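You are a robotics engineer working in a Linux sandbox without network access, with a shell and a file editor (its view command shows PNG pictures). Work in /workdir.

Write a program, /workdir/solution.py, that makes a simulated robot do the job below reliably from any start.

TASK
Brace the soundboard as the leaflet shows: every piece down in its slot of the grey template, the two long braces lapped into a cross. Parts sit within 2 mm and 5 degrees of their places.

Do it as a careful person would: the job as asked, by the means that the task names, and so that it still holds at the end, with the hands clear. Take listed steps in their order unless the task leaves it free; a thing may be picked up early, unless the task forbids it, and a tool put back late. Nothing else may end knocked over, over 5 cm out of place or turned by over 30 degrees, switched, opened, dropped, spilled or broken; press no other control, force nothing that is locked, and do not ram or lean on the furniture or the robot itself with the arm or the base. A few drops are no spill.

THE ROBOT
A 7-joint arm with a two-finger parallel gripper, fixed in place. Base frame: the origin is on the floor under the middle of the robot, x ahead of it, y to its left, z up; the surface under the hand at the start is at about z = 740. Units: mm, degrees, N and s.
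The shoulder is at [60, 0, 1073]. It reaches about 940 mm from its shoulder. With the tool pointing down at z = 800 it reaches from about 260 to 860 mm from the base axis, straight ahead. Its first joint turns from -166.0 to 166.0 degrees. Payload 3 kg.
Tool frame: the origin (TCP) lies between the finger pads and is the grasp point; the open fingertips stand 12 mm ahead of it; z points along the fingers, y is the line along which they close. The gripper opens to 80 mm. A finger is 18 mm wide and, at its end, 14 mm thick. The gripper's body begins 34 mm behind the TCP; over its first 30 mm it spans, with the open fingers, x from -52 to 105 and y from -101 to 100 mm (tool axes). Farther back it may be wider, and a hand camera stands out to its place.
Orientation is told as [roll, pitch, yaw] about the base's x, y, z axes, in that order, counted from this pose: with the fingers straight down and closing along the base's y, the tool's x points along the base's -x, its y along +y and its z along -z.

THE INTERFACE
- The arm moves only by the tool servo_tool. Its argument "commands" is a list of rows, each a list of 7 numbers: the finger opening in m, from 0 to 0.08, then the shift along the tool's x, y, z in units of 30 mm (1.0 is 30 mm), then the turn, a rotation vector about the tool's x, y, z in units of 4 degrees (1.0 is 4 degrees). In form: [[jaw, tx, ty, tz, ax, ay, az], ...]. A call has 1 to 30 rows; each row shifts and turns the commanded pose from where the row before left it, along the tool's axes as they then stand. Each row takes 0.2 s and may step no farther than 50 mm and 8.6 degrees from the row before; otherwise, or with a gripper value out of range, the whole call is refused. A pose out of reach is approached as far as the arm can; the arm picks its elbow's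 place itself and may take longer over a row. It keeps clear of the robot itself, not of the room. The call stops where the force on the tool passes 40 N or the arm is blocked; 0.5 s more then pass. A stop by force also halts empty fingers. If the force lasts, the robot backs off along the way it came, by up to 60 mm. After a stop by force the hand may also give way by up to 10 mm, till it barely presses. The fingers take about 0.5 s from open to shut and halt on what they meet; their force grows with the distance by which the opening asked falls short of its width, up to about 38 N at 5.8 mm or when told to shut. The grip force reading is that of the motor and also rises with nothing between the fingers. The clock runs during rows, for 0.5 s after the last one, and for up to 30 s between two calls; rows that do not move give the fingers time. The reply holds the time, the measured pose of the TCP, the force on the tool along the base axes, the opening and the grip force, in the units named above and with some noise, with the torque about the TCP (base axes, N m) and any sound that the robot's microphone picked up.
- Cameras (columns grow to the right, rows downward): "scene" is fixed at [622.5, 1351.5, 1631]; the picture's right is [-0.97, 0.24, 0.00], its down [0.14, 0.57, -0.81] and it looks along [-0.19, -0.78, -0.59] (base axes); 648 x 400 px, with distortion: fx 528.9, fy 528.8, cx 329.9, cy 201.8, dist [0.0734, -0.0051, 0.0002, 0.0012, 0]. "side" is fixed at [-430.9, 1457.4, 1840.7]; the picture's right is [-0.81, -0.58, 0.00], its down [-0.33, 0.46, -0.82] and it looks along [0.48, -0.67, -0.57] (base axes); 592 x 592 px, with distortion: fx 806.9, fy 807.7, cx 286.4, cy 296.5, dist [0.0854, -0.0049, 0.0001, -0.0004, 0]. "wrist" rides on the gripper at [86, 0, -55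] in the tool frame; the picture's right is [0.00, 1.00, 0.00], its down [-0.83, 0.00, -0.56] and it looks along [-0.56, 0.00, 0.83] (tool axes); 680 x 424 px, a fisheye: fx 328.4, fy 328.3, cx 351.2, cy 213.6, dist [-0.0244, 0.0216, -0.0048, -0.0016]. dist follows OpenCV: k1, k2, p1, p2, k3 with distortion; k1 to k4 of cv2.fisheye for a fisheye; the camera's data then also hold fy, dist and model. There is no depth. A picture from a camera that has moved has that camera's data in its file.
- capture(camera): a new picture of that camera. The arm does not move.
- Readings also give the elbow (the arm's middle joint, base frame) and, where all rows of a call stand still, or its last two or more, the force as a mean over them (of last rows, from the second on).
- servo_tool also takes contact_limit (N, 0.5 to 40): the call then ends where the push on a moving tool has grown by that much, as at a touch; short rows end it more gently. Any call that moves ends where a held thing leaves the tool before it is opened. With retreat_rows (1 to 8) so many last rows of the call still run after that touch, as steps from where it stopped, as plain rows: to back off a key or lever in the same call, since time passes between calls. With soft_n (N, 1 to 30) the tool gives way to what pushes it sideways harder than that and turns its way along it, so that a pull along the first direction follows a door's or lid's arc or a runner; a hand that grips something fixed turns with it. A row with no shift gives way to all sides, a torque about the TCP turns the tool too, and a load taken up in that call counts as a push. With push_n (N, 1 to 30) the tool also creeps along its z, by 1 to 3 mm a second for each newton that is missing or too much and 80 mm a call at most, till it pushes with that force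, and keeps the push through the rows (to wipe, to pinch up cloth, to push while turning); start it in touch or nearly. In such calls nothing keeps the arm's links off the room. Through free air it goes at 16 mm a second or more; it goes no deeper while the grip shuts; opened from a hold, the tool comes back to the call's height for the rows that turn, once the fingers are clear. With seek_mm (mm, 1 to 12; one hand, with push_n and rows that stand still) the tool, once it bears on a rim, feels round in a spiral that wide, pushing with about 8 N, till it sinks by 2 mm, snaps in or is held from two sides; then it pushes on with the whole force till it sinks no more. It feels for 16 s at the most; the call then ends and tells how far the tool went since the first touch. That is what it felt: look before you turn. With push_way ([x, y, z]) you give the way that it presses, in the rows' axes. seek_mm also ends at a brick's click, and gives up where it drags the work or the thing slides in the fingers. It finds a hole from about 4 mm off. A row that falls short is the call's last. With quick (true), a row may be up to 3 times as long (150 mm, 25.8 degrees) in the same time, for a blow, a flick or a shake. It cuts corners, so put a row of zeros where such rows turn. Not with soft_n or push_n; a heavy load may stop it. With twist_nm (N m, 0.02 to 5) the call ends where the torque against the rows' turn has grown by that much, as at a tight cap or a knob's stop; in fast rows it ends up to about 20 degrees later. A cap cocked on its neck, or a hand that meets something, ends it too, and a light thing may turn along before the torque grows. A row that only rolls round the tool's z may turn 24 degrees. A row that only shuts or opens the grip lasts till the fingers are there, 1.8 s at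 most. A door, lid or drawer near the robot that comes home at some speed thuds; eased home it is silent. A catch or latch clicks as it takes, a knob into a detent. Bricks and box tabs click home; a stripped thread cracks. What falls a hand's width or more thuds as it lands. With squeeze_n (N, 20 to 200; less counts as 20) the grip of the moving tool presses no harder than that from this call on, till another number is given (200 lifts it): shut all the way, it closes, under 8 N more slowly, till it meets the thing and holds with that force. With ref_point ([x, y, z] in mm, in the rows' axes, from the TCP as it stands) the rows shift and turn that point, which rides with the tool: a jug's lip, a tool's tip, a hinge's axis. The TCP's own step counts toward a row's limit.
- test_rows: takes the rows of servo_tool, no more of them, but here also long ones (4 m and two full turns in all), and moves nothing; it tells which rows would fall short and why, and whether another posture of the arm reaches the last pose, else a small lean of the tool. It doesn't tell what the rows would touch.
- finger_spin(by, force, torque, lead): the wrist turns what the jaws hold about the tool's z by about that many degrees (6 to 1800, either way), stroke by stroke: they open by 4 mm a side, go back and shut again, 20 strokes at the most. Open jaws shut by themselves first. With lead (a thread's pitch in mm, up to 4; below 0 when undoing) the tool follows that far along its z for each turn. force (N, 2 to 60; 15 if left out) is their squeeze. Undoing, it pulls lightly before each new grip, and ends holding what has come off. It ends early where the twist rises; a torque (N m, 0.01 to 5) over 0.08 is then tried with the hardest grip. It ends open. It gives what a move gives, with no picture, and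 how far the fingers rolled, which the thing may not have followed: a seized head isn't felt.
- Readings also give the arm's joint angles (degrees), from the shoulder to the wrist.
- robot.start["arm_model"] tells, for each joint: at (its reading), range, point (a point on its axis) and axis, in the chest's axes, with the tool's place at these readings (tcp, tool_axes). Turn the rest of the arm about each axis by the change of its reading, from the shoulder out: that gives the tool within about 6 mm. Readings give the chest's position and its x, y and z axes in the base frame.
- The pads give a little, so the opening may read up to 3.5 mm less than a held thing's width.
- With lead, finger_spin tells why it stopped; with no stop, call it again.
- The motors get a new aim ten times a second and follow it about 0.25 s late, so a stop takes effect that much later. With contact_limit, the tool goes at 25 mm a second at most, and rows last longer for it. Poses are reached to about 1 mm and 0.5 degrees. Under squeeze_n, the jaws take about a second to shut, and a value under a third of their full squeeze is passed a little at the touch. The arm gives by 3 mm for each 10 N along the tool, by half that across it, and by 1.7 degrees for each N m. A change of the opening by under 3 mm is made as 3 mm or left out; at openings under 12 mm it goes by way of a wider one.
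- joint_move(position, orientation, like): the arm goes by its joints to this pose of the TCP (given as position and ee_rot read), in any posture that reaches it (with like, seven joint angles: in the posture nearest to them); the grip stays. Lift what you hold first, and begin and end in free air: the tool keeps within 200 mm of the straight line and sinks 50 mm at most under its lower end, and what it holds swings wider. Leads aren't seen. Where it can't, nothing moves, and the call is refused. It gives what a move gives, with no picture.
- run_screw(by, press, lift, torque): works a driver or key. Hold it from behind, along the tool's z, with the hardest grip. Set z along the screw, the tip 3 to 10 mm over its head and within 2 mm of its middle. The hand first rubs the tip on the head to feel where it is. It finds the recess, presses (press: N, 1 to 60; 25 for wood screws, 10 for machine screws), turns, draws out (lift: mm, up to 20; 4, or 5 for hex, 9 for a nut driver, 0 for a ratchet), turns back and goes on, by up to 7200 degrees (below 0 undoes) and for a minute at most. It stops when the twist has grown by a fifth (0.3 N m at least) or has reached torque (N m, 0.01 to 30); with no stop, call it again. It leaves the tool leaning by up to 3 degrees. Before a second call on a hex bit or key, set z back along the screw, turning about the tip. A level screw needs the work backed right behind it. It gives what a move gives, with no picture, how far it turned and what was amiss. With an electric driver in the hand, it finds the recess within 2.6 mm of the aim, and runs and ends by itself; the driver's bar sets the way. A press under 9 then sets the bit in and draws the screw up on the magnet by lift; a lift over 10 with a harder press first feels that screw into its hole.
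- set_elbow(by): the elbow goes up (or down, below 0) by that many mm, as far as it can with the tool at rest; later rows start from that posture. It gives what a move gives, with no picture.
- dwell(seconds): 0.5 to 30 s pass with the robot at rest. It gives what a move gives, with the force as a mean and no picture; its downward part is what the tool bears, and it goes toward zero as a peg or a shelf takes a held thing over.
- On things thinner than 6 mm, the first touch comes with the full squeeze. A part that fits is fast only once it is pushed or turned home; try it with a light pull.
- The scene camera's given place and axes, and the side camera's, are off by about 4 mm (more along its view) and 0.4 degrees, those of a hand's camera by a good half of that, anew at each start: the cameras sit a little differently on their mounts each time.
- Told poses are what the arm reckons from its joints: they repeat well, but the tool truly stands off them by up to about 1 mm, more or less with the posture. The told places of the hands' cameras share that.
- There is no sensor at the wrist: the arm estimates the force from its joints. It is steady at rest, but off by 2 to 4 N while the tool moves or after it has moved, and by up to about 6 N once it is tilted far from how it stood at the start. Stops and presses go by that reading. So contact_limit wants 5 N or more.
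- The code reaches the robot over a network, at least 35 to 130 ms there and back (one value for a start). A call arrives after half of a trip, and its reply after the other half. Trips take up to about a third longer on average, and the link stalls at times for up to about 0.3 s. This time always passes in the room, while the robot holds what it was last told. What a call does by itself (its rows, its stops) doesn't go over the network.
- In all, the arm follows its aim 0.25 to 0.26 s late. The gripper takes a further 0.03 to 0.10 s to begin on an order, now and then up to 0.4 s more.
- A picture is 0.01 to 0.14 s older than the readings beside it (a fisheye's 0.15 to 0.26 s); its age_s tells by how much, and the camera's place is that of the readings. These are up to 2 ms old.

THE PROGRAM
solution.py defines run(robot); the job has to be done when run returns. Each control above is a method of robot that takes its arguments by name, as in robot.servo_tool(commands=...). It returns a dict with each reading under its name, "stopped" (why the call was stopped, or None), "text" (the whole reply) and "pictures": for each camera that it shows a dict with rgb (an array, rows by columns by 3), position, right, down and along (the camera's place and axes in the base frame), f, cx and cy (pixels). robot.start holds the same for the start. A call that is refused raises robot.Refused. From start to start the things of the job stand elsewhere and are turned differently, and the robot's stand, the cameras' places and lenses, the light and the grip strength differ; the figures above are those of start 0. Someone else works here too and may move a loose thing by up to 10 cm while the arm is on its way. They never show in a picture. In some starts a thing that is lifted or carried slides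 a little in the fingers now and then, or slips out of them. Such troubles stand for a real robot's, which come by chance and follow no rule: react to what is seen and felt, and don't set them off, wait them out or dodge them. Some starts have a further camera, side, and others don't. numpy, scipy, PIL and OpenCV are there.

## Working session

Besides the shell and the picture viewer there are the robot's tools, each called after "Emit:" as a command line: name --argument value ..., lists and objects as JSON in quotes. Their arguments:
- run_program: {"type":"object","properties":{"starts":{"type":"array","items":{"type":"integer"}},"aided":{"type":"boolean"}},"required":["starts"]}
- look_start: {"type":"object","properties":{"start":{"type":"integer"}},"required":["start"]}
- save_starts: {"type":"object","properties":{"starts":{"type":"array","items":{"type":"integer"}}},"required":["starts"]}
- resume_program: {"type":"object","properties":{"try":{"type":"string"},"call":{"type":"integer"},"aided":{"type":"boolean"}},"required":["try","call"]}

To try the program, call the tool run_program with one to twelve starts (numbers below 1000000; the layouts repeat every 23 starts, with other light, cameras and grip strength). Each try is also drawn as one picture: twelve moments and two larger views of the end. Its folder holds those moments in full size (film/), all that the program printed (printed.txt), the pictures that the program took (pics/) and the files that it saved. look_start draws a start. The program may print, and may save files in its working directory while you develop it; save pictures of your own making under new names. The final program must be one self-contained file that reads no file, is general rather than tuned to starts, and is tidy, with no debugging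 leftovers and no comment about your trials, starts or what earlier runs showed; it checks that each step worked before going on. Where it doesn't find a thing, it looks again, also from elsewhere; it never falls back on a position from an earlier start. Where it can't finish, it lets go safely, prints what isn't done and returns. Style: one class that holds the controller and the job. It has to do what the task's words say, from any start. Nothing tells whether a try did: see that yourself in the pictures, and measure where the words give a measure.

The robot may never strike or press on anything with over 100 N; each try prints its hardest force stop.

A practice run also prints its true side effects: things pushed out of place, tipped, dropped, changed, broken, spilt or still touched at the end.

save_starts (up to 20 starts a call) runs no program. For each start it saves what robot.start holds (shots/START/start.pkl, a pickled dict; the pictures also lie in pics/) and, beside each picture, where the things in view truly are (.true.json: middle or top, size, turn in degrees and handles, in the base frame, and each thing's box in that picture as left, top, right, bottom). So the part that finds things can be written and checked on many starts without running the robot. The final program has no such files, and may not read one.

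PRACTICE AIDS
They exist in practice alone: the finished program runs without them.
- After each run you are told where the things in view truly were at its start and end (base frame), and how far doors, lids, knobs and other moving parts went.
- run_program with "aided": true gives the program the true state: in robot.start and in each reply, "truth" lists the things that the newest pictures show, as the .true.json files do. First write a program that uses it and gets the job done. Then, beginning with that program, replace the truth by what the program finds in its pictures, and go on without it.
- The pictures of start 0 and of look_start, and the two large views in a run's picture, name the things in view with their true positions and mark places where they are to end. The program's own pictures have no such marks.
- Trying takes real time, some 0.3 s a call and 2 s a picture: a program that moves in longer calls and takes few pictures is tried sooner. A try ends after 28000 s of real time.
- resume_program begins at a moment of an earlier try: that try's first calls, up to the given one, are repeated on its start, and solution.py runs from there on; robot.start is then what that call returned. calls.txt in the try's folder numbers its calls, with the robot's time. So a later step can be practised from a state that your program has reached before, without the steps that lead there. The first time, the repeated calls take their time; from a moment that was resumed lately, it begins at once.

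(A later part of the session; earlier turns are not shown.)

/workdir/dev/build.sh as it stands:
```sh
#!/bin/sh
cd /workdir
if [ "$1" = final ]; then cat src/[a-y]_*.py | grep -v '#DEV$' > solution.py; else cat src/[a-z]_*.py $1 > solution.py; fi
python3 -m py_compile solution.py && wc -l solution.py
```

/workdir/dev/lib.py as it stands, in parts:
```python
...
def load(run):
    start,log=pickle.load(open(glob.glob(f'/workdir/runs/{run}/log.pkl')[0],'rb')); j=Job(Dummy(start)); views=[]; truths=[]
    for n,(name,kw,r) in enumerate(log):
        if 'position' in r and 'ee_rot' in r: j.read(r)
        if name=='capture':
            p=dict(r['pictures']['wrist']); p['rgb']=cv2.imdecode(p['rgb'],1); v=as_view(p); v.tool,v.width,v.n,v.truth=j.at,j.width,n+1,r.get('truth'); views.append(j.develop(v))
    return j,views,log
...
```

View /workdir/runs/054_start2005/film.png

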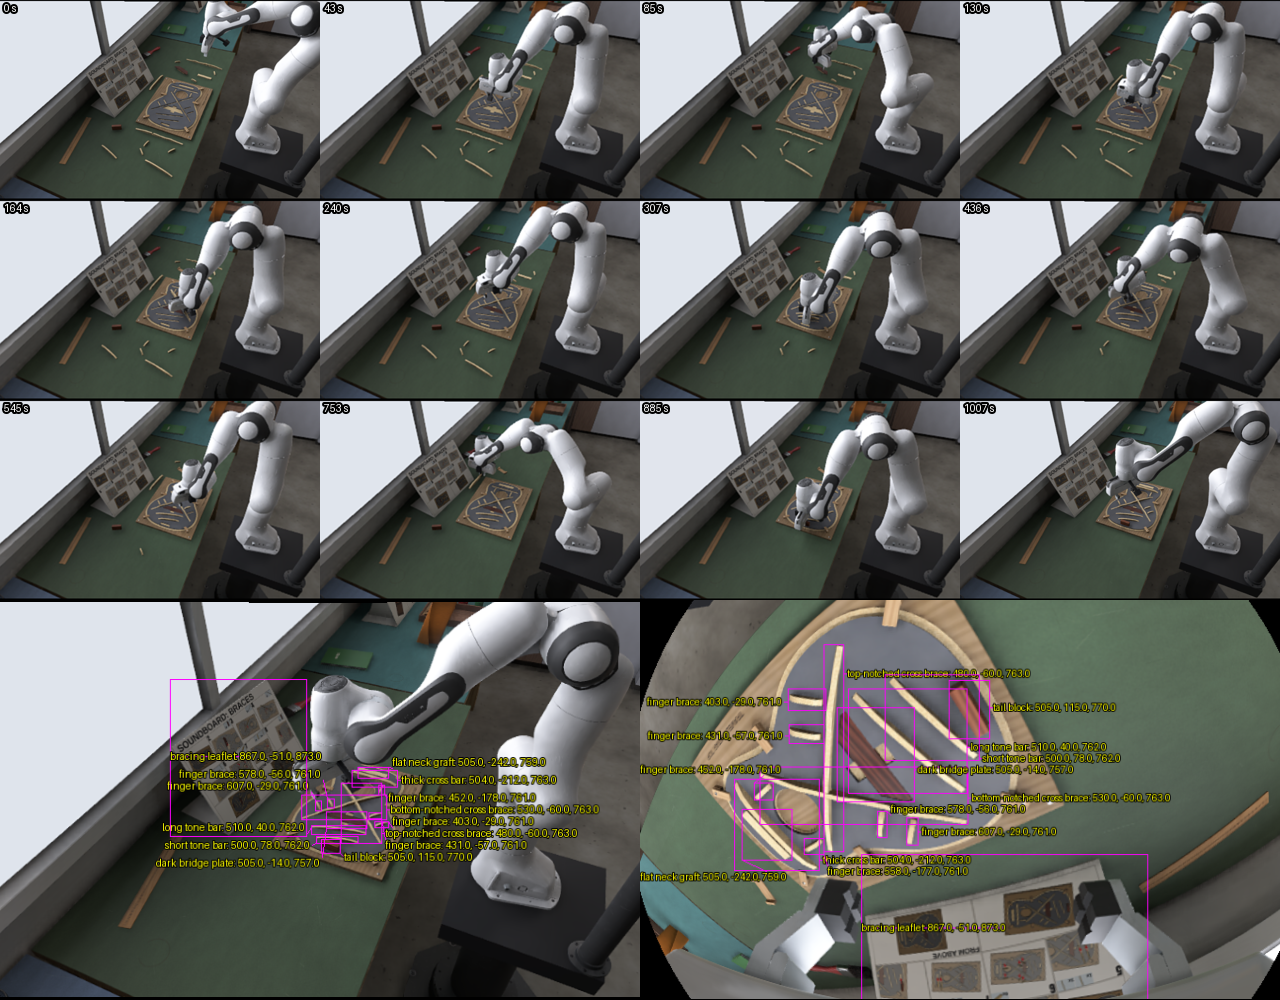

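```bash
cd /workdir && ls runs/054_start2002/pics | head -5; cat runs/054_start2002/pics/$(ls runs/054_start2002/pics | grep json | sed -n 20p); python3 - <<'EOF'
import json,glob,re,numpy as np
for s in (2002,2005,2006):
    L=[l.split() for l in open(f'runs/054_start{s}/calls.txt')]
    out=''
    for n,t,_,k in L:
        if int(n)%50==1: out+=f'\n{n}:'
        out+={'capture':'C','servo_tool':'.','set_elbow':'e'}.get(k,'?')
    print(s,out)
EOF
grep -h "stop:" runs/050*/trace.txt | grep -v "touch\|contact" | cut -c1-200 | head -20
```

```text
000_scene.json
000_scene.png
000_side.json
000_side.png
000_wrist.json
{"position": [717.2, -16.2, 857.7], "right": [-0.6561, 0.7547, -0.0009], "down": [0.6235, 0.5428, 0.5627], "along": [0.4251, 0.3687, -0.8267], "f": 328.4, "cx": 351.2, "cy": 213.6, "fy": 328.3, "dist": [-0.0244, 0.0216, -0.0048, -0.0016], "model": "fisheye", "age_s": 0.244}2002 
1:C.C.C.C.C.C.C.C.C.C.C.C.C.C.Ce......C.C...........
51:..C.........C....C.C........C.........C.C.C.......
101:.C...........C.C.C......C...........C.C.C.......C.
151:............C.C.C......C.......C.C.C.......C......
201:.......C.C.C.......C.........C.C.C...........C.C..
251:.....C.......C.C.C............C.C.......C.........
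301:..C.Ce.C.......C........C.C.C.......C............C
351:.C.C.......C............C.C.C......C.......C.C.C.C
401:.C.C.C.C.C.C.C.C.C.Ce.C.C.C.C.C.C.C.Ce.C.C.C...
2005 
1:Ce.C.C.C.C.C.C.C.C.C.Ce.C.C.C.Ce......C.C.......C.
51:..........C....C.C......C.......C.C.C.......C.....
101:..................C.C.C......C.......C.C.C......C.
151:......C.C.C.......Ce.Ce.C.C.C.Ce.C.........C.C.C.C
201:.C.C.C......C........C.C.C......C.......C.C.C.....
251:.C..........C.C.C.......C.......C.C.C.......C.....
301:........Ce.C.C......C.......C.C.C.........C.......
351:.C.C.C............C.C......C.......C.C.C..........
401:.C.C......C........C.C.C.C.C.C.C.C.C.C.C.C.C.C.C.C
451:.C.C.C.C.C.C.C.C.C...
2006 
1:C.C.C.C.C.C.Ce.C.C.C.C.C.Ce.Ce.C......C..C........
51:....C.C.........C..........C....C.C......C......e.
101:C.C.C.......C...............e.C.C.C.............C.
151:C......C.......C..Ce..C...........e.C.C........C..
201:......C.C.C......C.......C.C.C......C.............
251:...C.C.C.......C.......C.C.C......C.........C.C.C.
301:......C........C.C.C......C............C.C..C.....
351:......Ce.C......C............C.C.C......C.........
401:C.C.C......C.......C.C.C.C.C.C.C.C.C.C.C.C.C.C.C.C
451:.C.C.C.C.C.C.C.C.C...
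32    stop: stopped in row 25: the force on the tool changed by as much as was asked; the commanded po z=772.3 w=0.0 [1.0, -1.1, 3.1]
35    stop: stopped in row 22: the force on the tool changed by as much as was asked; the commanded po z=772.3 w=0.0 [-1.8, -0.3, 1.2]
33    stop: stopped in row 24: the force on the tool changed by as much as was asked; the commanded po z=771.0 w=0.0 [0.8, 0.7, 2.2]
34    stop: stopped in row 22: the force on the tool changed by as much as was asked; the commanded po z=771.3 w=0.0 [-0.4, -0.1, 1.2]
122    stop: stopped in row 17: the force on the tool changed by as much as was asked; the commanded po z=777.9 w=6.3 [-0.5, 1.3, 2.4]
131    stop: stopped in row 16: the force on the tool changed by as much as was asked; the commanded po z=777.9 w=6.3 [-0.1, 1.4, 0.5]
340    stop: stopped in row 22: the held thing left the tool; the commanded pose is now the measured on z=795.1 w=0.0 [-0.3, 0.4, 0.1]
361    stop: stopped in row 5: the force on the tool passed its limit at 40 N (the readings are from af z=771.6 w=0.0 [-1.0, 1.2, -0.1]
34    stop: stopped in row 21: the force on the tool changed by as much as was asked; the commanded po z=772.4 w=0.0 [0.3, -0.3, 0.0]
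33    stop: stopped in row 15: the force on the tool changed by as much as was asked; the commanded po z=772.0 w=0.0 [0.4, -0.2, -0.8]
70    stop: stopped in row 8: the held thing left the tool; the commanded pose is now the measured one z=788.2 w=0.0 [-0.1, -0.2, 0.2]
33    stop: stopped in row 18: the force on the tool changed by as much as was asked; the commanded po z=772.0 w=0.0 [1.3, -0.7, -0.6]
35    stop: stopped in row 17: the force on the tool changed by as much as was asked; the commanded po z=771.7 w=0.0 [0.2, -0.1, -0.8]
290    stop: stopped in row 16: the held thing left the tool; the commanded pose is now the measured on z=802.2 w=0.0 [-1.0, -1.6, -0.2]
310    stop: stopped in row 1: the force on the tool passed its limit at 40 N (the readings are from af z=764.3 w=44.5 [-0.5, -0.3, -0.4]
332    stop: stopped in row 3: the force on the tool passed its limit at 40 N (the readings are from af z=766.3 w=47.9 [-0.2, -1.8, 0.2]
```

```bash
cd /workdir && for f in runs/050*/trace.txt; do if grep -q "passed its limit" $f; then echo $f; grep -B14 -A4 "passed its limit" $f | cut -c1-170; fi; done; ls runs/054_start2006/pics | grep png | tr '\n' ' ' | cut -c1-600; cat dev/pics.py
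```

```text
runs/050_start1022/trace.txt
338    width 17.0 18.0 axis 1 [-13.44 624.71 755.4   72.74  -0.2   -0.1 ]
339 pick neck graft(667.7 -144.9 739.3 59.3)0.86 . . . -> None
340    stop: stopped in row 22: the held thing left the tool; the commanded pose is now the measured on z=795.1 w=0.0 [-0.3, 0.4, 0.1]
340 attempt TROUBLE the neck graft slipped out of the fingers
350 find_pieces . . 240 -> None
350    missing []
350 recover -> None
353    side neck graft(560.1 147.3 750.9 48.2)0.69 [ 0. -0.  1.]
355    side neck graft(560.2 147.3 751.0 48.3)0.79 [-0. -0.  1.]
355 inspect neck graft(560.2 147.3 751.0 48.3)0.79 -> .
355 any_grasp neck graft(560.2 147.3 751.0 48.3)0.79 . -> .
357    along [ 0.12  0.14 -0.03] -0.11 0.76 dz -0.3
359    trim 0 [-0.46 -0.17  0.21] [ 0.2  -0.   -0.28]
360    drag -0.0 [ 15.   -25.98   0.  ] 2.39 [-1.6, 1.1, 5.1]
361    stop: stopped in row 5: the force on the tool passed its limit at 40 N (the readings are from af z=771.6 w=0.0 [-1.0, 1.2, -0.1]
361    dragged [ 6.7 -0.2  0. ] [-1.0, 1.2, -0.1]
362 drag_clear neck graft(566.9 147.1 751.0 48.3)0.79 . . -> True
364    side neck graft(571.2 144.2 751.3 45.3)0.41 [ 0. -0.  1.]
367    side neck graft(570.9 142.9 750.4 45.3)0.38 [0. 0. 1.]
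runs/050_start1026/trace.txt
288    width 6.1 7.0 axis 1 [ 78.7  478.58 758.8   33.2    0.1    0.1 ]
289 pick finger brace(153.1 469.2 739.8 111.6)0.95 . . . -> None
290    stop: stopped in row 16: the held thing left the tool; the commanded pose is now the measured on z=802.2 w=0.0 [-1.0, -1.6, -0.2]
290 attempt TROUBLE the finger brace slipped out of the fingers
300 find_pieces . . 240 -> None
300    missing []
300 recover -> None
302    side finger brace(322.4 369.4 755.6 58.0)0.51 [ 0.03 -0.    1.  ]
304    side finger brace(318.9 371.8 751.5 57.0)0.70 [-0.  0.  1.]
304 inspect finger brace(318.9 371.8 751.5 57.0)0.70 -> .
304 any_grasp finger brace(318.9 371.8 751.5 57.0)0.70 . -> .
306    along [-0.28 -0.01 -0.07] -0.04 0.73 dz -0.29
308    trim 0 [-0.32 -0.42  0.53] [-0.3  -0.   -0.05]
309    trim 0 [-0.18 -0.39  0.53] [-0.2  -0.   -0.05]
310    stop: stopped in row 1: the force on the tool passed its limit at 40 N (the readings are from af z=764.3 w=44.5 [-0.5, -0.3, -0.4]
310    width 44.5 42.0 axis 0 [ 56.15 450.22 764.3  -89.15   0.     0.  ]
310 attempt TROUBLE the fingers did not close on the finger brace
312 recover -> None
315    side finger brace(318.0 370.7 751.6 56.9)0.76 [0. 0. 1.]
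317    side finger brace(318.1 370.7 751.7 56.9)0.69 [0. 0. 1.]
317 inspect finger brace(318.1 370.7 751.7 56.9)0.69 -> .
317 any_grasp finger brace(318.1 370.7 751.7 56.9)0.69 . -> .
319    along [-0.05 -0.47  0.02] -2.5 0.57 dz 0.03
321    trim 0 [-0.19 -0.01  0.2 ] [-0.1  -0.1  -0.32]
332    stop: stopped in row 3: the force on the tool passed its limit at 40 N (the readings are from af z=766.3 w=47.9 [-0.2, -1.8, 0.2]
334    trim 12 [-0.03 -0.13 -1.1 ] [ 2.1   0.59 -0.33]
335    width 41.0 42.0 axis 0 [ 55.7  451.14 765.8   88.8   -2.1    0.4 ]
336 pick finger brace(318.5 370.4 751.7 54.4)0.69 . . . -> None
341 lay_down (270.7 418.0 739.7 54.6) -> None
000_scene.png 000_side.png 000_wrist.png 001_wrist.png 004_wrist.png 007_wrist.png 009_wrist.png 012_wrist.png 014_wrist.png 017_wrist.png 020_wrist.png 023_wrist.png 025_wrist.png 028_wrist.png 031_wrist.png 033_wrist.png 037_wrist.png 041_wrist.png 051_wrist.png 055_wrist.png 072_wrist.png 075_wrist.png 087_wrist.png 100_wrist.png 106_wrist.png 108_wrist.png 117_wrist.png 127_wrist.png 129_wrist.png 132_wrist.png 141_wrist.png 161_wrist.png 163_wrist.png 165_wrist.png 181_wrist.png 183_wrist.png 191_wrist.png 200_wrist.png 203_wrist.png 208_wrist.png 224_wrist.png 226_wrist.png 236_wrist.png
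import sys; exec(open('/workdir/dev/lib.py').read())
R=Run(sys.argv[1]); F=sorted(glob.glob(R.dir+'/pics/*_wrist.png'),key=lambda f:int(f.split('/')[-1].split('_')[0])); S=R.shots(); F=F[-len(S):]
ims=[]
for n in map(int,sys.argv[2:]):
    k=min(range(len(S)),key=lambda i:abs(S[i]-n)); im=cv2.imread(F[k])[...,::-1].copy(); cv2.putText(im,str(S[k]),(5,20),0,.7,(255,255,0),2); ims.append(im)
sheet(ims,2)
```

```bash
cd /workdir && cat > dev/tl.py <<'EOF'
import sys,json,glob,numpy as np
d=sys.argv[1]; lo,hi=int(sys.argv[2]),int(sys.argv[3])
L=[l.split() for l in open(f'{d}/calls.txt')]
caps=[(int(n),float(t)) for n,t,_,k in L if k=='capture']
F=sorted(glob.glob(f'{d}/pics/*_wrist.json'),key=lambda f:int(f.split('/')[-1].split('_')[0]))[-len(caps):]
T={int(n):float(t) for n,t,_,k in L}
prev=0
for (n,t),f in zip(caps,F):
    j=json.load(open(f)); p,r,dn,a=[np.array(j[k]) for k in('position','right','down','along')]
    x=-0.83*dn-0.56*a; z=-0.56*dn+0.83*a; tcp=p-86*x+55*z
    if lo<=n<=hi: print(n,f.split('/')[-1][:4],np.round(tcp).astype(int),' '.join('%.1f'%(T[k]-T[k-1]) for k in range(max(prev+1,2),n)))
    prev=n
EOF
python3 dev/tl.py runs/054_start2002 30 400
```

```text
37 047_ [778  79 808] 4.8 2.0 1.7 4.4 1.2 2.1 10.9
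39 049_ [782  40 803] 4.1
53 067_ [386 354 789] 1.5 1.9 1.6 1.1 1.2 1.1 1.2 1.1 1.2 1.3 2.0 6.6 1.9
63 080_ [437 348 813] 2.7 1.9 1.2 1.2 4.7 1.3 1.8 2.0 4.9
68 086_ [279 682 820] 2.4 2.8 2.1 4.2
70 089_ [350 677 796] 4.1
79 100_ [527 310 794] 1.6 1.8 2.3 1.1 1.4 2.0 6.5 1.0
89 111_ [453 297 836] 2.2 1.9 1.2 1.1 4.6 1.1 1.2 2.3 4.0
91 114_ [656 159 820] 3.0
93 116_ [723 182 796] 4.7
102 127_ [474 268 795] 1.6 1.8 2.3 1.2 1.3 2.0 6.5 1.6
114 140_ [487 331 835] 1.9 1.8 1.1 1.2 1.2 1.1 4.8 1.3 1.4 2.3 4.0
116 143_ [300 537 806] 3.3
118 145_ [310 505 796] 4.1
125 153_ [387 389 794] 1.6 1.8 2.2 1.3 1.9 3.6
137 166_ [403 389 822] 1.9 1.9 1.2 1.1 1.2 1.1 4.6 1.3 1.2 2.3 4.0
139 168_ [ 35 494 803] 3.7
141 171_ [ 66 498 797] 6.5
149 180_ [381 401 795] 1.6 1.7 1.2 2.1 1.4 1.9 6.0
163 195_ [369 409 817] 1.9 2.0 1.1 1.2 1.1 1.2 1.1 1.2 4.5 1.4 1.3 2.4 4.0
165 197_ [448 678 792] 3.7
167 199_ [468 653 796] 4.1
174 207_ [521 354 795] 1.6 1.8 2.2 1.3 2.0 5.7
182 216_ [520 369 808] 1.8 2.0 4.7 1.2 1.3 2.2 5.0
184 218_ [173 499 794] 5.1
186 221_ [203 510 795] 4.1
194 229_ [521 394 795] 1.8 1.8 2.1 1.4 1.9 6.6 0.8
208 245_ [521 409 808] 1.9 1.9 1.2 1.1 1.2 1.1 1.2 1.1 4.8 1.4 1.4 2.3 5.0
210 247_ [137 607 793] 4.5
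212 249_ [133 576 796] 4.1
220 258_ [402 254 794] 1.6 1.8 1.9 1.4 1.9 6.6 1.2
230 268_ [415 264 808] 2.1 1.9 1.2 1.1 4.8 1.1 1.8 2.1 5.0
232 271_ [815 144 793] 4.5
234 273_ [845 147 792] 4.4
246 286_ [719 167 791] 1.8 1.8 2.1 0.8 1.9 3.2 3.0 1.4 1.3 2.2 4.0
248 288_ [753 170 795] 4.1
256 296_ [390 256 793] 1.6 1.8 2.1 1.4 1.9 6.6 1.3
264 305_ [375 264 807] 2.0 2.0 4.7 1.4 1.3 2.4 5.0
266 307_ [832  24 793] 5.6
268 309_ [847  -7 791] 4.1
281 323_ [736  -1 792] 1.6 1.7 2.2 1.1 1.4 2.0 2.6 2.9 1.4 1.5 2.2 4.6
283 325_ [760 -24 796] 4.1
291 334_ [606 272 794] 1.6 1.8 2.1 1.4 2.0 6.5 1.0
303 347_ [591 270 808] 2.1 1.9 1.2 1.1 1.2 1.1 4.8 1.3 1.4 2.2 4.9
305 349_ [ 719 -125  792] 5.2
308 352_ [706 -95 796] 1.3 4.0
316 360_ [512 178 795] 1.6 1.8 2.2 1.3 2.0 6.5 0.8
325 370_ [516 194 808] 2.1 1.9 1.2 4.7 1.2 1.3 2.2 4.6
327 372_ [612   1 797] 3.5
329 374_ [588 -21 794] 4.1
337 382_ [578 207 792] 1.6 2.0 1.7 1.2 1.3 2.0 6.2
350 396_ [600 185 812] 2.2 2.0 1.2 1.1 1.1 1.2 1.2 4.3 1.2 1.3 2.2 4.9
352 398_ [731  44 810] 2.6
354 400_ [703  65 799] 4.1
362 409_ [548 202 797] 1.6 1.8 2.3 1.2 1.3 2.0 4.9
375 422_ [578 206 825] 2.0 2.0 1.1 1.2 1.1 1.2 1.1 4.3 1.2 1.3 2.4 4.0
377 424_ [257 423 801] 3.7
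379 426_ [225 418 805] 4.1
386 434_ [348 409 804] 1.7 1.5 3.2 1.3 2.0 4.9
394 442_ [347 437 818] 2.2 2.0 4.5 1.2 1.1 3.0 4.0
396 444_ [488 331 836] 2.9
398 446_ [487 332 836] 5.2
400 449_ [402 389 821] 2.6
```

```bash
cd /workdir && python3 dev/tl.py runs/054_start2005 30 420; echo; python3 dev/tl.py runs/054_start2006 30 420
```

```text
31 038_ [514 -97 832] 4.1
39 049_ [ 611 -384  808] 4.2 2.1 1.8 4.1 1.2 2.2 14.0
41 051_ [ 576 -403  803] 4.2
49 062_ [473  28 791] 1.4 2.1 1.6 1.4 2.0 6.7 1.4
61 077_ [505 -14 813] 2.8 2.0 1.2 1.2 1.2 1.2 4.9 1.4 1.2 2.0 4.8
66 083_ [510 228 821] 2.5 2.8 2.2 2.9
68 085_ [443 194 797] 4.2
75 094_ [423 -23 795] 1.7 1.8 2.4 1.4 2.0 5.0
83 104_ [481 -60 836] 1.9 2.1 4.6 1.2 1.2 2.4 4.0
85 106_ [ 478 -520  821] 4.4
87 109_ [ 412 -547  796] 4.2
95 118_ [475 -95 794] 1.7 1.8 2.4 1.4 2.0 6.6 1.6
119 145_ [529 -60 837] 1.9 1.8 1.3 1.2 1.1 1.3 1.2 1.2 1.2 1.2 1.2 1.2 1.3 1.2 1.2 1.2 1.2 1.2 4.6 1.2 1.4 2.4 4.1
121 147_ [439 403 806] 4.4
123 149_ [424 373 797] 4.1
130 157_ [500  52 796] 1.7 1.9 2.2 1.4 2.0 5.5
138 166_ [510  40 821] 2.0 2.0 4.6 1.2 1.4 2.5 4.0
140 168_ [713 415 803] 4.2
142 171_ [704 385 797] 4.2
149 178_ [504  64 796] 1.7 1.8 2.2 1.4 2.0 5.8
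157 187_ [500  78 818] 2.0 2.0 4.6 1.4 1.5 2.4 4.0
159 190_ [ 494 -308  793] 4.3
161 192_ [ 484 -339  796] 4.2
169 201_ [ 472 -371  792] 1.9 1.8 2.0 1.4 1.4 2.0 4.1
172 204_ [ 483 -340  853] 1.5 2.0
175 207_ [ 483 -340  853] 1.3 4.0
177 209_ [ 484 -339  853] 4.0
179 211_ [ 482 -339  853] 4.1
181 214_ [382 273 793] 6.0
184 217_ [409 254 796] 1.3 4.0
194 228_ [548  84 858] 1.7 1.8 2.2 1.4 2.0 3.8 1.4 2.0 3.4
196 230_ [550  85 858] 4.0
198 232_ [549  85 858] 4.1
200 234_ [548  85 859] 4.0
202 237_ [527 153 812] 4.9
204 239_ [557 104 812] 4.9
206 241_ [529 120 816] 2.6
213 248_ [562 -60 794] 1.6 1.9 2.3 1.4 2.0 4.4
222 258_ [579 -57 807] 2.1 2.1 1.2 4.8 1.2 1.4 2.4 5.1
224 261_ [517 274 793] 5.5
226 263_ [548 267 797] 4.2
233 270_ [604 -46 796] 1.7 1.8 2.2 1.4 2.0 5.8
241 279_ [608 -28 808] 2.2 2.0 4.8 1.3 1.2 2.2 5.0
243 281_ [ 431 -326  793] 4.2
245 283_ [ 419 -356  796] 4.2
252 291_ [415 -54 795] 1.7 1.8 2.0 1.5 2.0 6.6
263 303_ [431 -56 808] 2.1 2.1 1.2 1.2 1.2 4.8 1.2 1.2 2.2 5.0
265 305_ [526 298 792] 4.8
267 307_ [549 321 795] 4.1
275 315_ [407 -45 794] 1.7 1.8 2.0 1.4 2.0 6.7 1.0
283 324_ [403 -28 808] 2.1 2.0 4.8 1.5 1.2 2.2 5.0
285 326_ [ 648 -476  793] 5.1
287 328_ [ 666 -502  797] 4.2
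295 337_ [ 572 -188  795] 1.7 1.8 2.2 1.4 2.0 6.7 1.0
309 352_ [ 559 -178  808] 2.1 2.0 1.3 1.1 1.3 1.2 1.2 1.2 4.8 1.4 1.4 2.2 5.1
312 355_ [ 405 -461  793] 1.5 3.8
314 357_ [ 374 -473  797] 4.2
321 364_ [ 438 -187  794] 1.7 1.8 2.2 1.4 2.0 5.8
329 373_ [ 452 -178  808] 2.1 2.0 4.9 1.2 1.2 2.2 5.3
331 375_ [ 425 -441  797] 4.8
333 377_ [ 428 -408  794] 4.1
343 387_ [ 506 -213  792] 1.7 2.0 1.8 1.2 1.2 1.2 1.4 2.0 5.1
352 397_ [ 506 -242  813] 2.3 2.0 1.2 4.4 1.4 1.2 2.2 5.0
354 399_ [ 679 -216  837] 4.5
356 401_ [ 704 -298  791] 6.7
369 415_ [ 693 -371  811] 1.6 1.8 2.4 1.5 2.0 6.7 1.8 3.0 1.4 1.8 2.4 4.7
371 417_ [ 674 -341  800] 4.1
378 425_ [ 480 -194  799] 1.7 1.8 2.4 1.4 2.0 5.3
386 433_ [ 505 -212  826] 2.1 2.0 4.6 1.2 1.6 2.4 4.1
388 435_ [733 266 803] 5.1
390 437_ [742 236 798] 6.6
402 450_ [708 267 802] 1.4 1.7 3.2 1.4 2.0 3.3 3.0 2.2 1.6 3.0 6.0
404 452_ [724 238 804] 6.1
411 459_ [486  94 804] 1.6 1.6 3.3 1.4 2.0 5.4
420 469_ [505 116 818] 2.3 2.0 1.2 4.6 1.3 1.2 2.8 4.0

32 041_ [605 259 832] 1.5 4.0
39 051_ [885 -33 803] 4.9 1.8 4.7 1.2 2.2 9.5
42 055_ [891 -71 799] 7.0 1.0
55 072_ [296 618 797] 1.4 2.0 1.6 1.4 2.0 6.8 6.0 3.0 1.4 1.4 2.0 5.9
57 075_ [335 611 791] 5.3
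67 087_ [539 359 788] 1.5 2.0 1.6 1.2 1.2 1.2 1.4 2.0 6.6
78 100_ [542 311 812] 2.6 2.0 1.2 1.2 1.2 4.8 1.1 1.5 2.0 5.0
83 106_ [393 515 820] 2.5 2.8 2.2 2.8
85 108_ [364 446 796] 4.2
92 117_ [490 248 794] 1.6 1.8 2.4 1.4 2.0 5.2
101 127_ [558 262 834] 2.0 2.0 4.6 1.2 1.2 2.4 1.0 4.1
103 129_ [757 127 822] 2.9
105 132_ [735  56 796] 4.2
113 141_ [606 364 794] 1.6 1.8 2.4 1.4 2.0 6.6 1.6
131 161_ [593 297 835] 2.0 1.8 1.2 1.2 1.2 1.2 1.2 1.2 1.2 1.2 1.2 4.8 1.2 1.4 2.4 1.3 4.0
133 163_ [549 524 808] 3.2
135 165_ [553 570 790] 4.9
149 181_ [500 525 805] 1.7 1.8 1.2 2.2 1.2 1.4 2.0 3.4 3.0 1.4 1.4 2.4 5.0
151 183_ [475 545 796] 4.8
158 191_ [492 353 794] 1.6 1.8 2.2 1.4 2.0 4.8
166 200_ [508 352 821] 2.0 2.0 4.6 1.2 1.2 2.4 4.0
169 203_ [523 635 802] 6.7 3.2
173 208_ [507 669 791] 1.6 6.6 5.8
187 224_ [355 679 800] 1.7 1.8 1.2 2.2 1.4 2.0 3.2 3.0 1.4 1.2 2.4 1.5 6.0
189 226_ [354 646 797] 4.1
198 236_ [486 366 795] 1.7 1.8 2.2 1.2 1.2 1.4 2.0 6.1
207 245_ [475 373 816] 2.0 2.0 1.2 4.6 1.2 1.2 2.4 4.0
209 248_ [377 560 793] 5.1
211 250_ [372 528 795] 5.3
218 257_ [625 318 794] 1.7 1.8 2.2 1.4 2.0 6.0
226 266_ [625 334 807] 1.9 2.0 4.8 1.2 1.8 2.2 5.0
228 268_ [274 483 793] 4.3
230 270_ [295 459 796] 4.1
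237 278_ [625 359 795] 1.7 1.8 2.2 1.4 2.0 6.4
254 296_ [625 374 807] 1.9 2.0 1.2 1.2 1.2 1.2 1.2 1.2 1.2 1.2 1.2 4.8 1.2 1.4 2.4 5.0
256 298_ [777 -16 792] 4.3
258 300_ [748 -28 795] 4.1
266 309_ [507 220 794] 1.7 1.8 2.0 1.4 2.0 6.6 3.8
274 318_ [522 229 807] 2.1 2.0 4.9 1.2 1.4 2.2 5.0
276 320_ [219 512 792] 4.5
278 322_ [214 479 795] 4.2
285 330_ [494 220 793] 1.7 1.8 2.0 1.4 2.0 6.4
295 340_ [482 229 807] 2.1 2.0 1.2 1.2 4.8 1.4 1.2 2.2 5.0
297 342_ [781 -84 793] 5.1
299 344_ [ 760 -105  795] 4.1
307 353_ [706 242 794] 1.7 1.8 2.2 1.2 1.4 2.0 6.2
316 363_ [696 234 807] 1.9 2.0 1.2 4.8 1.2 1.6 2.2 5.0
318 365_ [ 842 -102  793] 4.3
320 367_ [ 814 -116  796] 4.1
327 374_ [611 149 793] 1.7 1.8 2.2 1.4 2.0 6.2
340 388_ [621 159 807] 1.9 2.0 1.2 1.2 1.2 1.2 1.2 4.8 1.4 1.8 2.2 5.0
342 390_ [871  80 792] 5.9
345 393_ [882  15 791] 7.0 1.0
357 406_ [737 -12 797] 1.6 2.0 1.8 1.5 2.0 3.2 3.0 1.4 1.2 2.2 6.9
360 409_ [767 -27 793] 1.4 4.0
367 416_ [683 172 791] 1.6 2.0 1.8 1.4 2.0 5.0
380 430_ [704 151 812] 2.3 2.0 1.3 1.2 1.1 1.3 1.1 4.1 1.2 1.4 2.2 4.1
382 432_ [826 143 811] 3.0
384 434_ [841 113 800] 4.2
391 441_ [653 167 797] 1.8 1.9 2.3 1.4 2.0 4.9
401 452_ [682 172 825] 2.1 2.0 1.2 1.2 4.6 1.4 1.4 2.4 4.0
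403 454_ [400 611 803] 4.3
405 456_ [406 581 805] 4.1
412 463_ [453 373 804] 1.6 1.6 3.4 1.4 2.0 5.0
420 472_ [452 402 816] 2.3 2.0 4.6 1.4 1.8 2.8 4.0
```

```bash
cd /workdir && python3 dev/tl.py runs/049_start1012 30 420 | grep " 0\.[0-9] "; grep -h -B3 "passed its limit" runs/0[34]*/trace.txt | cut -c1-150 | tail -80
```

```text
1031    stop: stopped in row 12: the force on the tool passed its limit at 40 N (the readings are from a z=781.4 w=0.0 [-0.5, -0.7, 0.9]
1031    dragged [-0.5, -0.7, 0.9]
1032    stop: stopped in row 1: the force on the tool passed its limit at 40 N (the readings are from af z=780.6 w=0.3 [0.0, -2.8, 1.1]
1032 attempt TROUBLE stopped in row 1: the force on the tool passed its limit at 40 N (the readings are from after the stop); the commanded pose is no
1033    stop: stopped in row 1: the force on the tool passed its limit at 40 N (the readings are from af z=780.0 w=0.0 [0.1, -0.6, 0.4]
--
85 inspect bridge plate(399.3 315.3 758.0 -132.4)0.71 -> .
85    ends [3.53 2.52] [-0.36 -4.46] 12.53
87    pressed 2.5 [-1.2, -1.6, 8.0]
88    stop: stopped in row 18: the force on the tool passed its limit at 40 N (the readings are from a z=774.2 w=80.1 [1.7, 2.2, -0.3]
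--
819    along [0.01 0.8  0.11] 0.07 0.73 dz None
821    trim 0 [-0.56 -0.09  0.1 ] [0.15 0.02 0.13]
831    trim 9 [-0.39  0.22 -1.02] [ 1.25 -0.77 -0.02]
832    stop: stopped in row 1: the force on the tool passed its limit at 40 N (the readings are from af z=775.9 w=19.2 [-0.7, 5.9, -1.3]
--
68 inspect bridge plate(401.0 310.0 759.4 -136.0)0.72 False -> .
68    ends [2.09 6.73] [2.31 0.56] 9.42
70    pressed 4.0 [-1.7, -3.5, 15.6]
71    stop: stopped in row 5: the force on the tool passed its limit at 40 N (the readings are from af z=771.8 w=79.9 [1.9, 1.0, 2.1]
--
606    along [-0.04 -0.11  0.16] 0.03 0.95 dz None
608    trim 0 [ 0.36  0.06 -0.16] [-0.14 -0.   -0.19]
609    drag 44.12 [15.   25.98  0.  ] 0.56 [1.2, -0.2, 3.9]
610    stop: stopped in row 5: the force on the tool passed its limit at 40 N (the readings are from af z=780.2 w=0.0 [2.0, -0.3, 4.5]
--
695 any_grasp finger brace(556.6 236.2 758.5 -45.1)0.86 . -> None
697    along [-0.03 -0.03  0.07] -0.12 0.84 dz None
699    trim 0 [ 0.38 -0.23  0.17] [0.41 0.12 0.29]
700    stop: stopped in row 8: the force on the tool passed its limit at 40 N (the readings are from af z=780.8 w=0.0 [2.6, 3.0, -2.2]
--
65 inspect bridge plate(368.1 346.2 759.8 -135.0)0.87 False -> .
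65    ends [4.87 5.2 ] [0.27 2.28] 1.35
67    pressed 3.7 [-2.7, -1.8, 16.6]
68    stop: stopped in row 17: the force on the tool passed its limit at 40 N (the readings are from a z=771.7 w=80.0 [-0.9, 1.1, 3.3]
--
65 inspect bridge plate(404.2 289.1 757.0 179.9)0.82 False -> .
65    ends [2.2  2.22] [ 0.27 -3.03] 11.84
67    pressed 2.9 [-0.9, -4.0, 13.7]
68    stop: stopped in row 27: the force on the tool passed its limit at 40 N (the readings are from a z=771.9 w=80.0 [1.9, -1.0, 2.0]
--
365    along [-0.13 -0.15  0.03] 0.0 0.9 dz None
369    trim 2 [-0.23  0.09  0.42] [0.09 0.15 0.06]
370    drag -47.78 [  0. -30.   0.] 2.28 [-2.0, -2.6, 8.6]
371    stop: stopped in row 6: the force on the tool passed its limit at 40 N (the readings are from af z=778.1 w=0.0 [0.5, -2.8, 7.0]
--
112    along [-0.59  0.2   0.33] -0.46 0.59 dz None
114    trim 0 [0.77 0.37 0.12] [0.17 0.12 0.07]
115    drag 18.49 [ 0. 30.  0.] 1.18 [-0.2, 0.8, 4.2]
116    stop: stopped in row 11: the force on the tool passed its limit at 40 N (the readings are from a z=780.6 w=0.0 [1.0, 0.1, -0.2]
--
965    trim 1 [-0.27 -0.43 -0.1 ] [ 0.3  -0.25 -0.01]
966    stop: stopped in row 11: the force on the tool changed by as much as was asked; the commanded po z=781.6 w=0.0 [-2.3, 0.4, 2.8]
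966    drag 32.25 [-15.    25.98   0.  ] 2.3 [-2.3, 0.4, 2.8]
967    stop: stopped in row 6: the force on the tool passed its limit at 40 N (the readings are from af z=783.0 w=0.2 [-3.6, 0.3, 3.7]
--
518    along [-0.25  0.26 -0.07] -0.14 0.98 dz None
520    trim 0 [ 0.13 -0.33 -0.19] [-0.07 -0.25 -0.4 ]
521    trim 0 [ 0.09  0.06 -0.4 ] [-0.07 -0.27 -0.3 ]
522    stop: stopped in row 1: the force on the tool passed its limit at 40 N (the readings are from af z=778.5 w=13.4 [-0.7, -2.0, -0.8]
--
440 inspect finger brace(485.0 341.4 763.3 179.9)0.61 -> .
442    along [-0.2   0.02 -0.55] -0.0 0.6 dz -0.08
445    trim 1 [ 0.33 -0.    0.4 ] [ 0.1   0.04 -0.25]
446    stop: stopped in row 6: the force on the tool passed its limit at 40 N (the readings are from af z=779.7 w=24.6 [0.7, 1.6, -2.5]
--
493    along [ 0.79 -0.17  0.62] 0.55 0.84 dz None
495    trim 0 [-0.17 -0.31  0.31] [ 0.15  0.14 -0.32]
496    drag -20.15 [  0. -30.   0.] 2.5 [-0.3, -0.3, 4.5]
497    stop: stopped in row 5: the force on the tool passed its limit at 40 N (the readings are from af z=779.1 w=0.0 [0.5, 1.9, -2.0]
--
509    along [ 0.31 -0.06 -0.11] 0.0 0.88 dz None
512    trim 1 [ 0.78 -0.01  0.35] [ 0.01 -0.03  0.01]
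513    drag 32.44 [ 0. 30.  0.] 3.25 [-1.5, 2.1, 6.3]
514    stop: stopped in row 11: the force on the tool passed its limit at 40 N (the readings are from a z=779.0 w=0.0 [2.2, 3.0, -0.2]
--
655 any_grasp finger brace(382.7 230.1 758.4 -89.8)0.83 . -> None
657    along [-0.07  0.05 -0.18] -0.07 0.95 dz None
659    trim 0 [-0.07 -0.42 -0.16] [-0.05  0.2  -0.05]
660    stop: stopped in row 9: the force on the tool passed its limit at 40 N (the readings are from af z=779.7 w=0.0 [3.1, -0.2, -0.6]
```

```bash
cd /workdir && dev/build.sh
```

```text
1806 solution.py
```

Emit:
run_program --starts '[2002,2005,2006]' --aided true

```text
start 2002: the program ran to its end; ended at 937 s after 454 calls; force stops 0; side effects: none; picture: runs/055_start2002/film.png
truly, at the start (base frame, mm): top-notched cross brace middle [292.0, 653.0, 748.0], turned 22.0 degrees; bottom-notched cross brace middle [679.0, 136.0, 748.0], turned 46.0 degrees; thick cross bar middle [714.0, 73.0, 748.0], turned 30.0 degrees; long tone bar middle [316.0, 508.0, 747.0], turned -149.0 degrees; short tone bar middle [67.0, 499.0, 747.0], turned 97.0 degrees; finger brace middle [133.0, 576.0, 746.0], turned 175.0 degrees; finger brace middle [203.0, 510.0, 746.0], turned 108.0 degrees; finger brace middle [467.0, 653.0, 746.0], turned 37.0 degrees; finger brace middle [706.0, -95.0, 746.0], turned 23.0 degrees; finger brace middle [847.0, 146.0, 746.0], turned 94.0 degrees; finger brace middle [854.0, 0.0, 746.0], turned -136.0 degrees; flat neck graft middle [587.0, -20.0, 744.0], turned 132.0 degrees; tail block middle [223.0, 417.0, 755.0], turned -80.0 degrees; dark bridge plate middle [800.0, 56.0, 753.0], turned -49.0 degrees
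truly, at the end (base frame, mm): top-notched cross brace middle [453.0, 297.0, 763.0], turned 0.0 degrees; bottom-notched cross brace middle [488.0, 332.0, 763.0], turned -90.0 degrees; thick cross bar middle [577.0, 207.0, 763.0], turned 45.0 degrees; long tone bar middle [403.0, 389.0, 762.0], turned -121.0 degrees; short tone bar middle [369.0, 409.0, 762.0], turned 59.0 degrees; finger brace middle [416.0, 264.0, 761.0], turned 90.0 degrees; finger brace middle [519.0, 409.0, 761.0], turned 0.0 degrees; finger brace middle [519.0, 369.0, 761.0], turned 0.0 degrees; finger brace middle [516.0, 194.0, 761.0], turned 135.0 degrees; finger brace middle [376.0, 264.0, 761.0], turned 90.0 degrees; finger brace middle [591.0, 269.0, 761.0], turned -45.0 degrees; flat neck graft middle [599.0, 185.0, 759.0], turned -135.0 degrees; tail block middle [346.0, 438.0, 770.0], turned -135.0 degrees; dark bridge plate middle [437.0, 347.0, 757.0], turned -45.0 degrees
calls 454 cpu 29 seated 14

start 2005: the program ran to its end; ended at 1029 s after 488 calls; force stops 0; side effects: none; picture: runs/055_start2005/film.png
truly, at the start (base frame, mm): top-notched cross brace middle [509.0, 195.0, 748.0], turned 1.0 degrees; bottom-notched cross brace middle [475.0, -551.0, 748.0], turned 176.0 degrees; thick cross bar middle [711.0, -219.0, 748.0], turned -96.0 degrees; long tone bar middle [431.0, 372.0, 747.0], turned 169.0 degrees; short tone bar middle [703.0, 386.0, 747.0], turned 161.0 degrees; finger brace middle [549.0, 266.0, 746.0], turned 76.0 degrees; finger brace middle [550.0, 321.0, 746.0], turned -45.0 degrees; finger brace middle [409.0, 254.0, 746.0], turned -127.0 degrees; finger brace middle [483.0, -339.0, 746.0], turned -19.0 degrees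; finger brace middle [665.0, -502.0, 746.0], turned -146.0 degrees; finger brace middle [374.0, -474.0, 746.0], turned 113.0 degrees; flat neck graft middle [427.0, -407.0, 744.0], turned -5.0 degrees; tail block middle [746.0, 237.0, 755.0], turned -152.0 degrees; dark bridge plate middle [596.0, -413.0, 753.0], turned -117.0 degrees; wooden rest middle [596.0, -413.0, 745.0], turned -27.0 degrees
truly, at the end (base frame, mm): top-notched cross brace middle [480.0, -60.0, 763.0], turned -45.0 degrees; bottom-notched cross brace middle [529.0, -61.0, 763.0], turned -135.0 degrees; thick cross bar middle [504.0, -212.0, 763.0], turned 180.0 degrees; long tone bar middle [510.0, 39.0, 762.0], turned -166.0 degrees; short tone bar middle [500.0, 78.0, 762.0], turned -166.0 degrees; finger brace middle [607.0, -29.0, 761.0], turned 135.0 degrees; finger brace middle [403.0, -28.0, 761.0], turned -135.0 degrees; finger brace middle [431.0, -57.0, 761.0], turned -135.0 degrees; finger brace middle [578.0, -57.0, 761.0], turned -45.0 degrees; finger brace middle [558.0, -178.0, 761.0], turned -90.0 degrees; finger brace middle [452.0, -177.0, 761.0], turned 90.0 degrees; flat neck graft middle [504.0, -242.0, 759.0], turned 0.0 degrees; tail block middle [504.0, 115.0, 770.0], turned -180.0 degrees; dark bridge plate middle [505.0, -14.0, 757.0], turned -90.0 degrees; bracing leaflet middle [867.0, -51.0, 873.0], turned -98.0 degrees
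calls 488 cpu 31 seated 14

start 2006: the program ran to its end; ended at 1002 s after 458 calls; force stops 0; side effects: none; picture: runs/055_start2006/film.png
truly, at the start (base frame, mm): top-notched cross brace middle [416.0, 491.0, 748.0], turned 42.0 degrees; bottom-notched cross brace middle [782.0, 105.0, 748.0], turned 47.0 degrees; thick cross bar middle [852.0, 123.0, 748.0], turned 49.0 degrees; long tone bar middle [529.0, 551.0, 747.0], turned -140.0 degrees; short tone bar middle [524.0, 670.0, 747.0], turned -1.0 degrees; finger brace middle [372.0, 528.0, 746.0], turned -9.0 degrees; finger brace middle [215.0, 480.0, 746.0], turned -7.0 degrees; finger brace middle [296.0, 459.0, 746.0], turned 42.0 degrees; finger brace middle [815.0, -117.0, 746.0], turned 119.0 degrees; finger brace middle [760.0, -105.0, 746.0], turned -45.0 degrees; finger brace middle [749.0, -28.0, 746.0], turned 114.0 degrees; flat neck graft middle [911.0, 68.0, 744.0], turned 65.0 degrees; tail block middle [407.0, 581.0, 755.0], turned 11.0 degrees; dark bridge plate middle [919.0, -54.0, 753.0], turned -43.0 degrees
truly, at the end (base frame, mm): top-notched cross brace middle [559.0, 262.0, 763.0], turned 0.0 degrees; bottom-notched cross brace middle [594.0, 297.0, 763.0], turned -90.0 degrees; thick cross bar middle [683.0, 172.0, 763.0], turned 45.0 degrees; long tone bar middle [509.0, 353.0, 762.0], turned -121.0 degrees; short tone bar middle [475.0, 374.0, 762.0], turned 59.0 degrees; finger brace middle [625.0, 334.0, 761.0], turned 0.0 degrees; finger brace middle [482.0, 229.0, 761.0], turned 90.0 degrees; finger brace middle [626.0, 374.0, 761.0], turned 0.0 degrees; finger brace middle [621.0, 160.0, 761.0], turned 135.0 degrees; finger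 brace middle [696.0, 235.0, 761.0], turned -45.0 degrees; finger brace middle [522.0, 229.0, 761.0], turned -90.0 degrees; flat neck graft middle [704.0, 151.0, 759.0], turned 45.0 degrees; tail block middle [452.0, 403.0, 770.0], turned 45.0 degrees; dark bridge plate middle [544.0, 312.0, 757.0], turned -45.0 degrees
calls 458 cpu 28 seated 14
```

```bash
cd /workdir && cp dev/final_054.py solution.py; for f in runs/055*/trace.txt; do echo $f; grep -c TROUBLE $f; grep TROUBLE $f | cut -c1-120; grep -B8 -A3 "passed its limit" $f | cut -c1-170; done
```

```text
runs/055_start2002/trace.txt
1
261 attempt TROUBLE the finger brace does not lie as it seemed to
runs/055_start2005/trace.txt
3
337 attempt TROUBLE the thick cross bar slipped out of the fingers
357 attempt TROUBLE the thick cross bar slipped out of the fingers
397 attempt TROUBLE the tail block slipped out of the fingers
runs/055_start2006/trace.txt
0
```

```bash
cd /workdir && cat > solution.py <<'EOF'
def run(robot):
    s = robot.start
    print({k: s.get(k) for k in ('stopped', 'position', 'ee_rot', 'force', 'grip_width', 'gripper_force')})
    print(s.get('text', '')[:400])
    robot.capture(camera='wrist')
EOF
sed -n 234,241p runs/054_start2002/calls.txt
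```

```text
234 470.6 s capture
235 472.4 s servo_tool
236 474.2 s servo_tool
237 476.3 s servo_tool
238 477.1 s servo_tool
239 479.0 s servo_tool
240 482.2 s servo_tool
241 485.2 s servo_tool
```

Emit:
resume_program --try "054_start2002" --call 238

```text
start 2002: the program ran to its end; ended at 477 s after 1 calls; force stops 1, the hardest at 40 N; side effects: br finger4 is still touched; picture: runs/056_start2002/film.png
truly, at the start (base frame, mm): top-notched cross brace middle [292.0, 653.0, 748.0], turned 22.0 degrees; bottom-notched cross brace middle [679.0, 136.0, 748.0], turned 46.0 degrees; thick cross bar middle [714.0, 73.0, 748.0], turned 30.0 degrees; long tone bar middle [316.0, 508.0, 747.0], turned -149.0 degrees; short tone bar middle [67.0, 499.0, 747.0], turned 97.0 degrees; finger brace middle [133.0, 576.0, 746.0], turned 175.0 degrees; finger brace middle [203.0, 510.0, 746.0], turned 108.0 degrees; finger brace middle [467.0, 653.0, 746.0], turned 37.0 degrees; finger brace middle [706.0, -95.0, 746.0], turned 23.0 degrees; finger brace middle [847.0, 146.0, 746.0], turned 94.0 degrees; finger brace middle [854.0, 0.0, 746.0], turned -136.0 degrees; flat neck graft middle [587.0, -20.0, 744.0], turned 132.0 degrees; tail block middle [223.0, 417.0, 755.0], turned -80.0 degrees; dark bridge plate middle [800.0, 56.0, 753.0], turned -49.0 degrees
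truly, at the end (base frame, mm): top-notched cross brace middle [453.0, 297.0, 763.0], turned 0.0 degrees; bottom-notched cross brace middle [488.0, 332.0, 763.0], turned -90.0 degrees; thick cross bar middle [714.0, 73.0, 748.0], turned 30.0 degrees; long tone bar middle [403.0, 388.0, 762.0], turned -121.0 degrees; short tone bar middle [369.0, 408.0, 762.0], turned 59.0 degrees; finger brace middle [416.0, 264.0, 761.0], turned 90.0 degrees; finger brace middle [519.0, 409.0, 761.0], turned 0.0 degrees; finger brace middle [519.0, 369.0, 761.0], turned 0.0 degrees; finger brace middle [706.0, -95.0, 746.0], turned 23.0 degrees; finger brace middle [849.0, 146.0, 746.0], turned 94.0 degrees; finger brace middle [854.0, 0.0, 746.0], turned -136.0 degrees; flat neck graft middle [587.0, -20.0, 744.0], turned 132.0 degrees; tail block middle [223.0, 417.0, 755.0], turned -80.0 degrees; dark bridge plate middle [437.0, 347.0, 757.0], turned -45.0 degrees; wooden rest middle [801.0, 54.0, 745.0], turned 43.0 degrees; paint brush middle [1089.0, 269.0, 748.0], turned 115.0 degrees
{'stopped': 'stopped in row 1: the force on the tool passed its limit at 40 N (the readings are from after the stop); the commanded pose is now the measured one', 'position': [847.9, 145.9, 757.5], 'ee_rot': [-3.0, 0.0, 94.0], 'force': [-1.2, -0.1, 6.6], 'grip_width': 6.2, 'gripper_force': 23.0}
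clock: 477.1
position: [847.9, 145.9, 757.5]
ee_rot: [-3.0, 0.0, 94.0]
force: [-1.2, -0.1, 6.6]
mean force: [-3.01, -1.18, 6.69]
ft_torque: [-0.01, 0.27, -0.12]
grip_width: 6.2
gripper_force: 23.0
joint angles: [13.8, 75.8, -7.3, 43.1, 7.8, 58.5, -85.8]
elbow: [379.0, 68.0, 1071.1]
joints allow a turn about the tool's z of: [210.0, -130.0]
chest position: [-0.3, -0.0, 1073.0]
chest axes: [[1.0, 0.
```

```bash
cd /workdir && cp solution.py dev/probe.py; cp dev/final_054.py solution.py
```

```text
(no output)
```

```bash
cd /workdir && cmp solution.py runs/054_start2001/solution.py && echo same
```

```text
same
```

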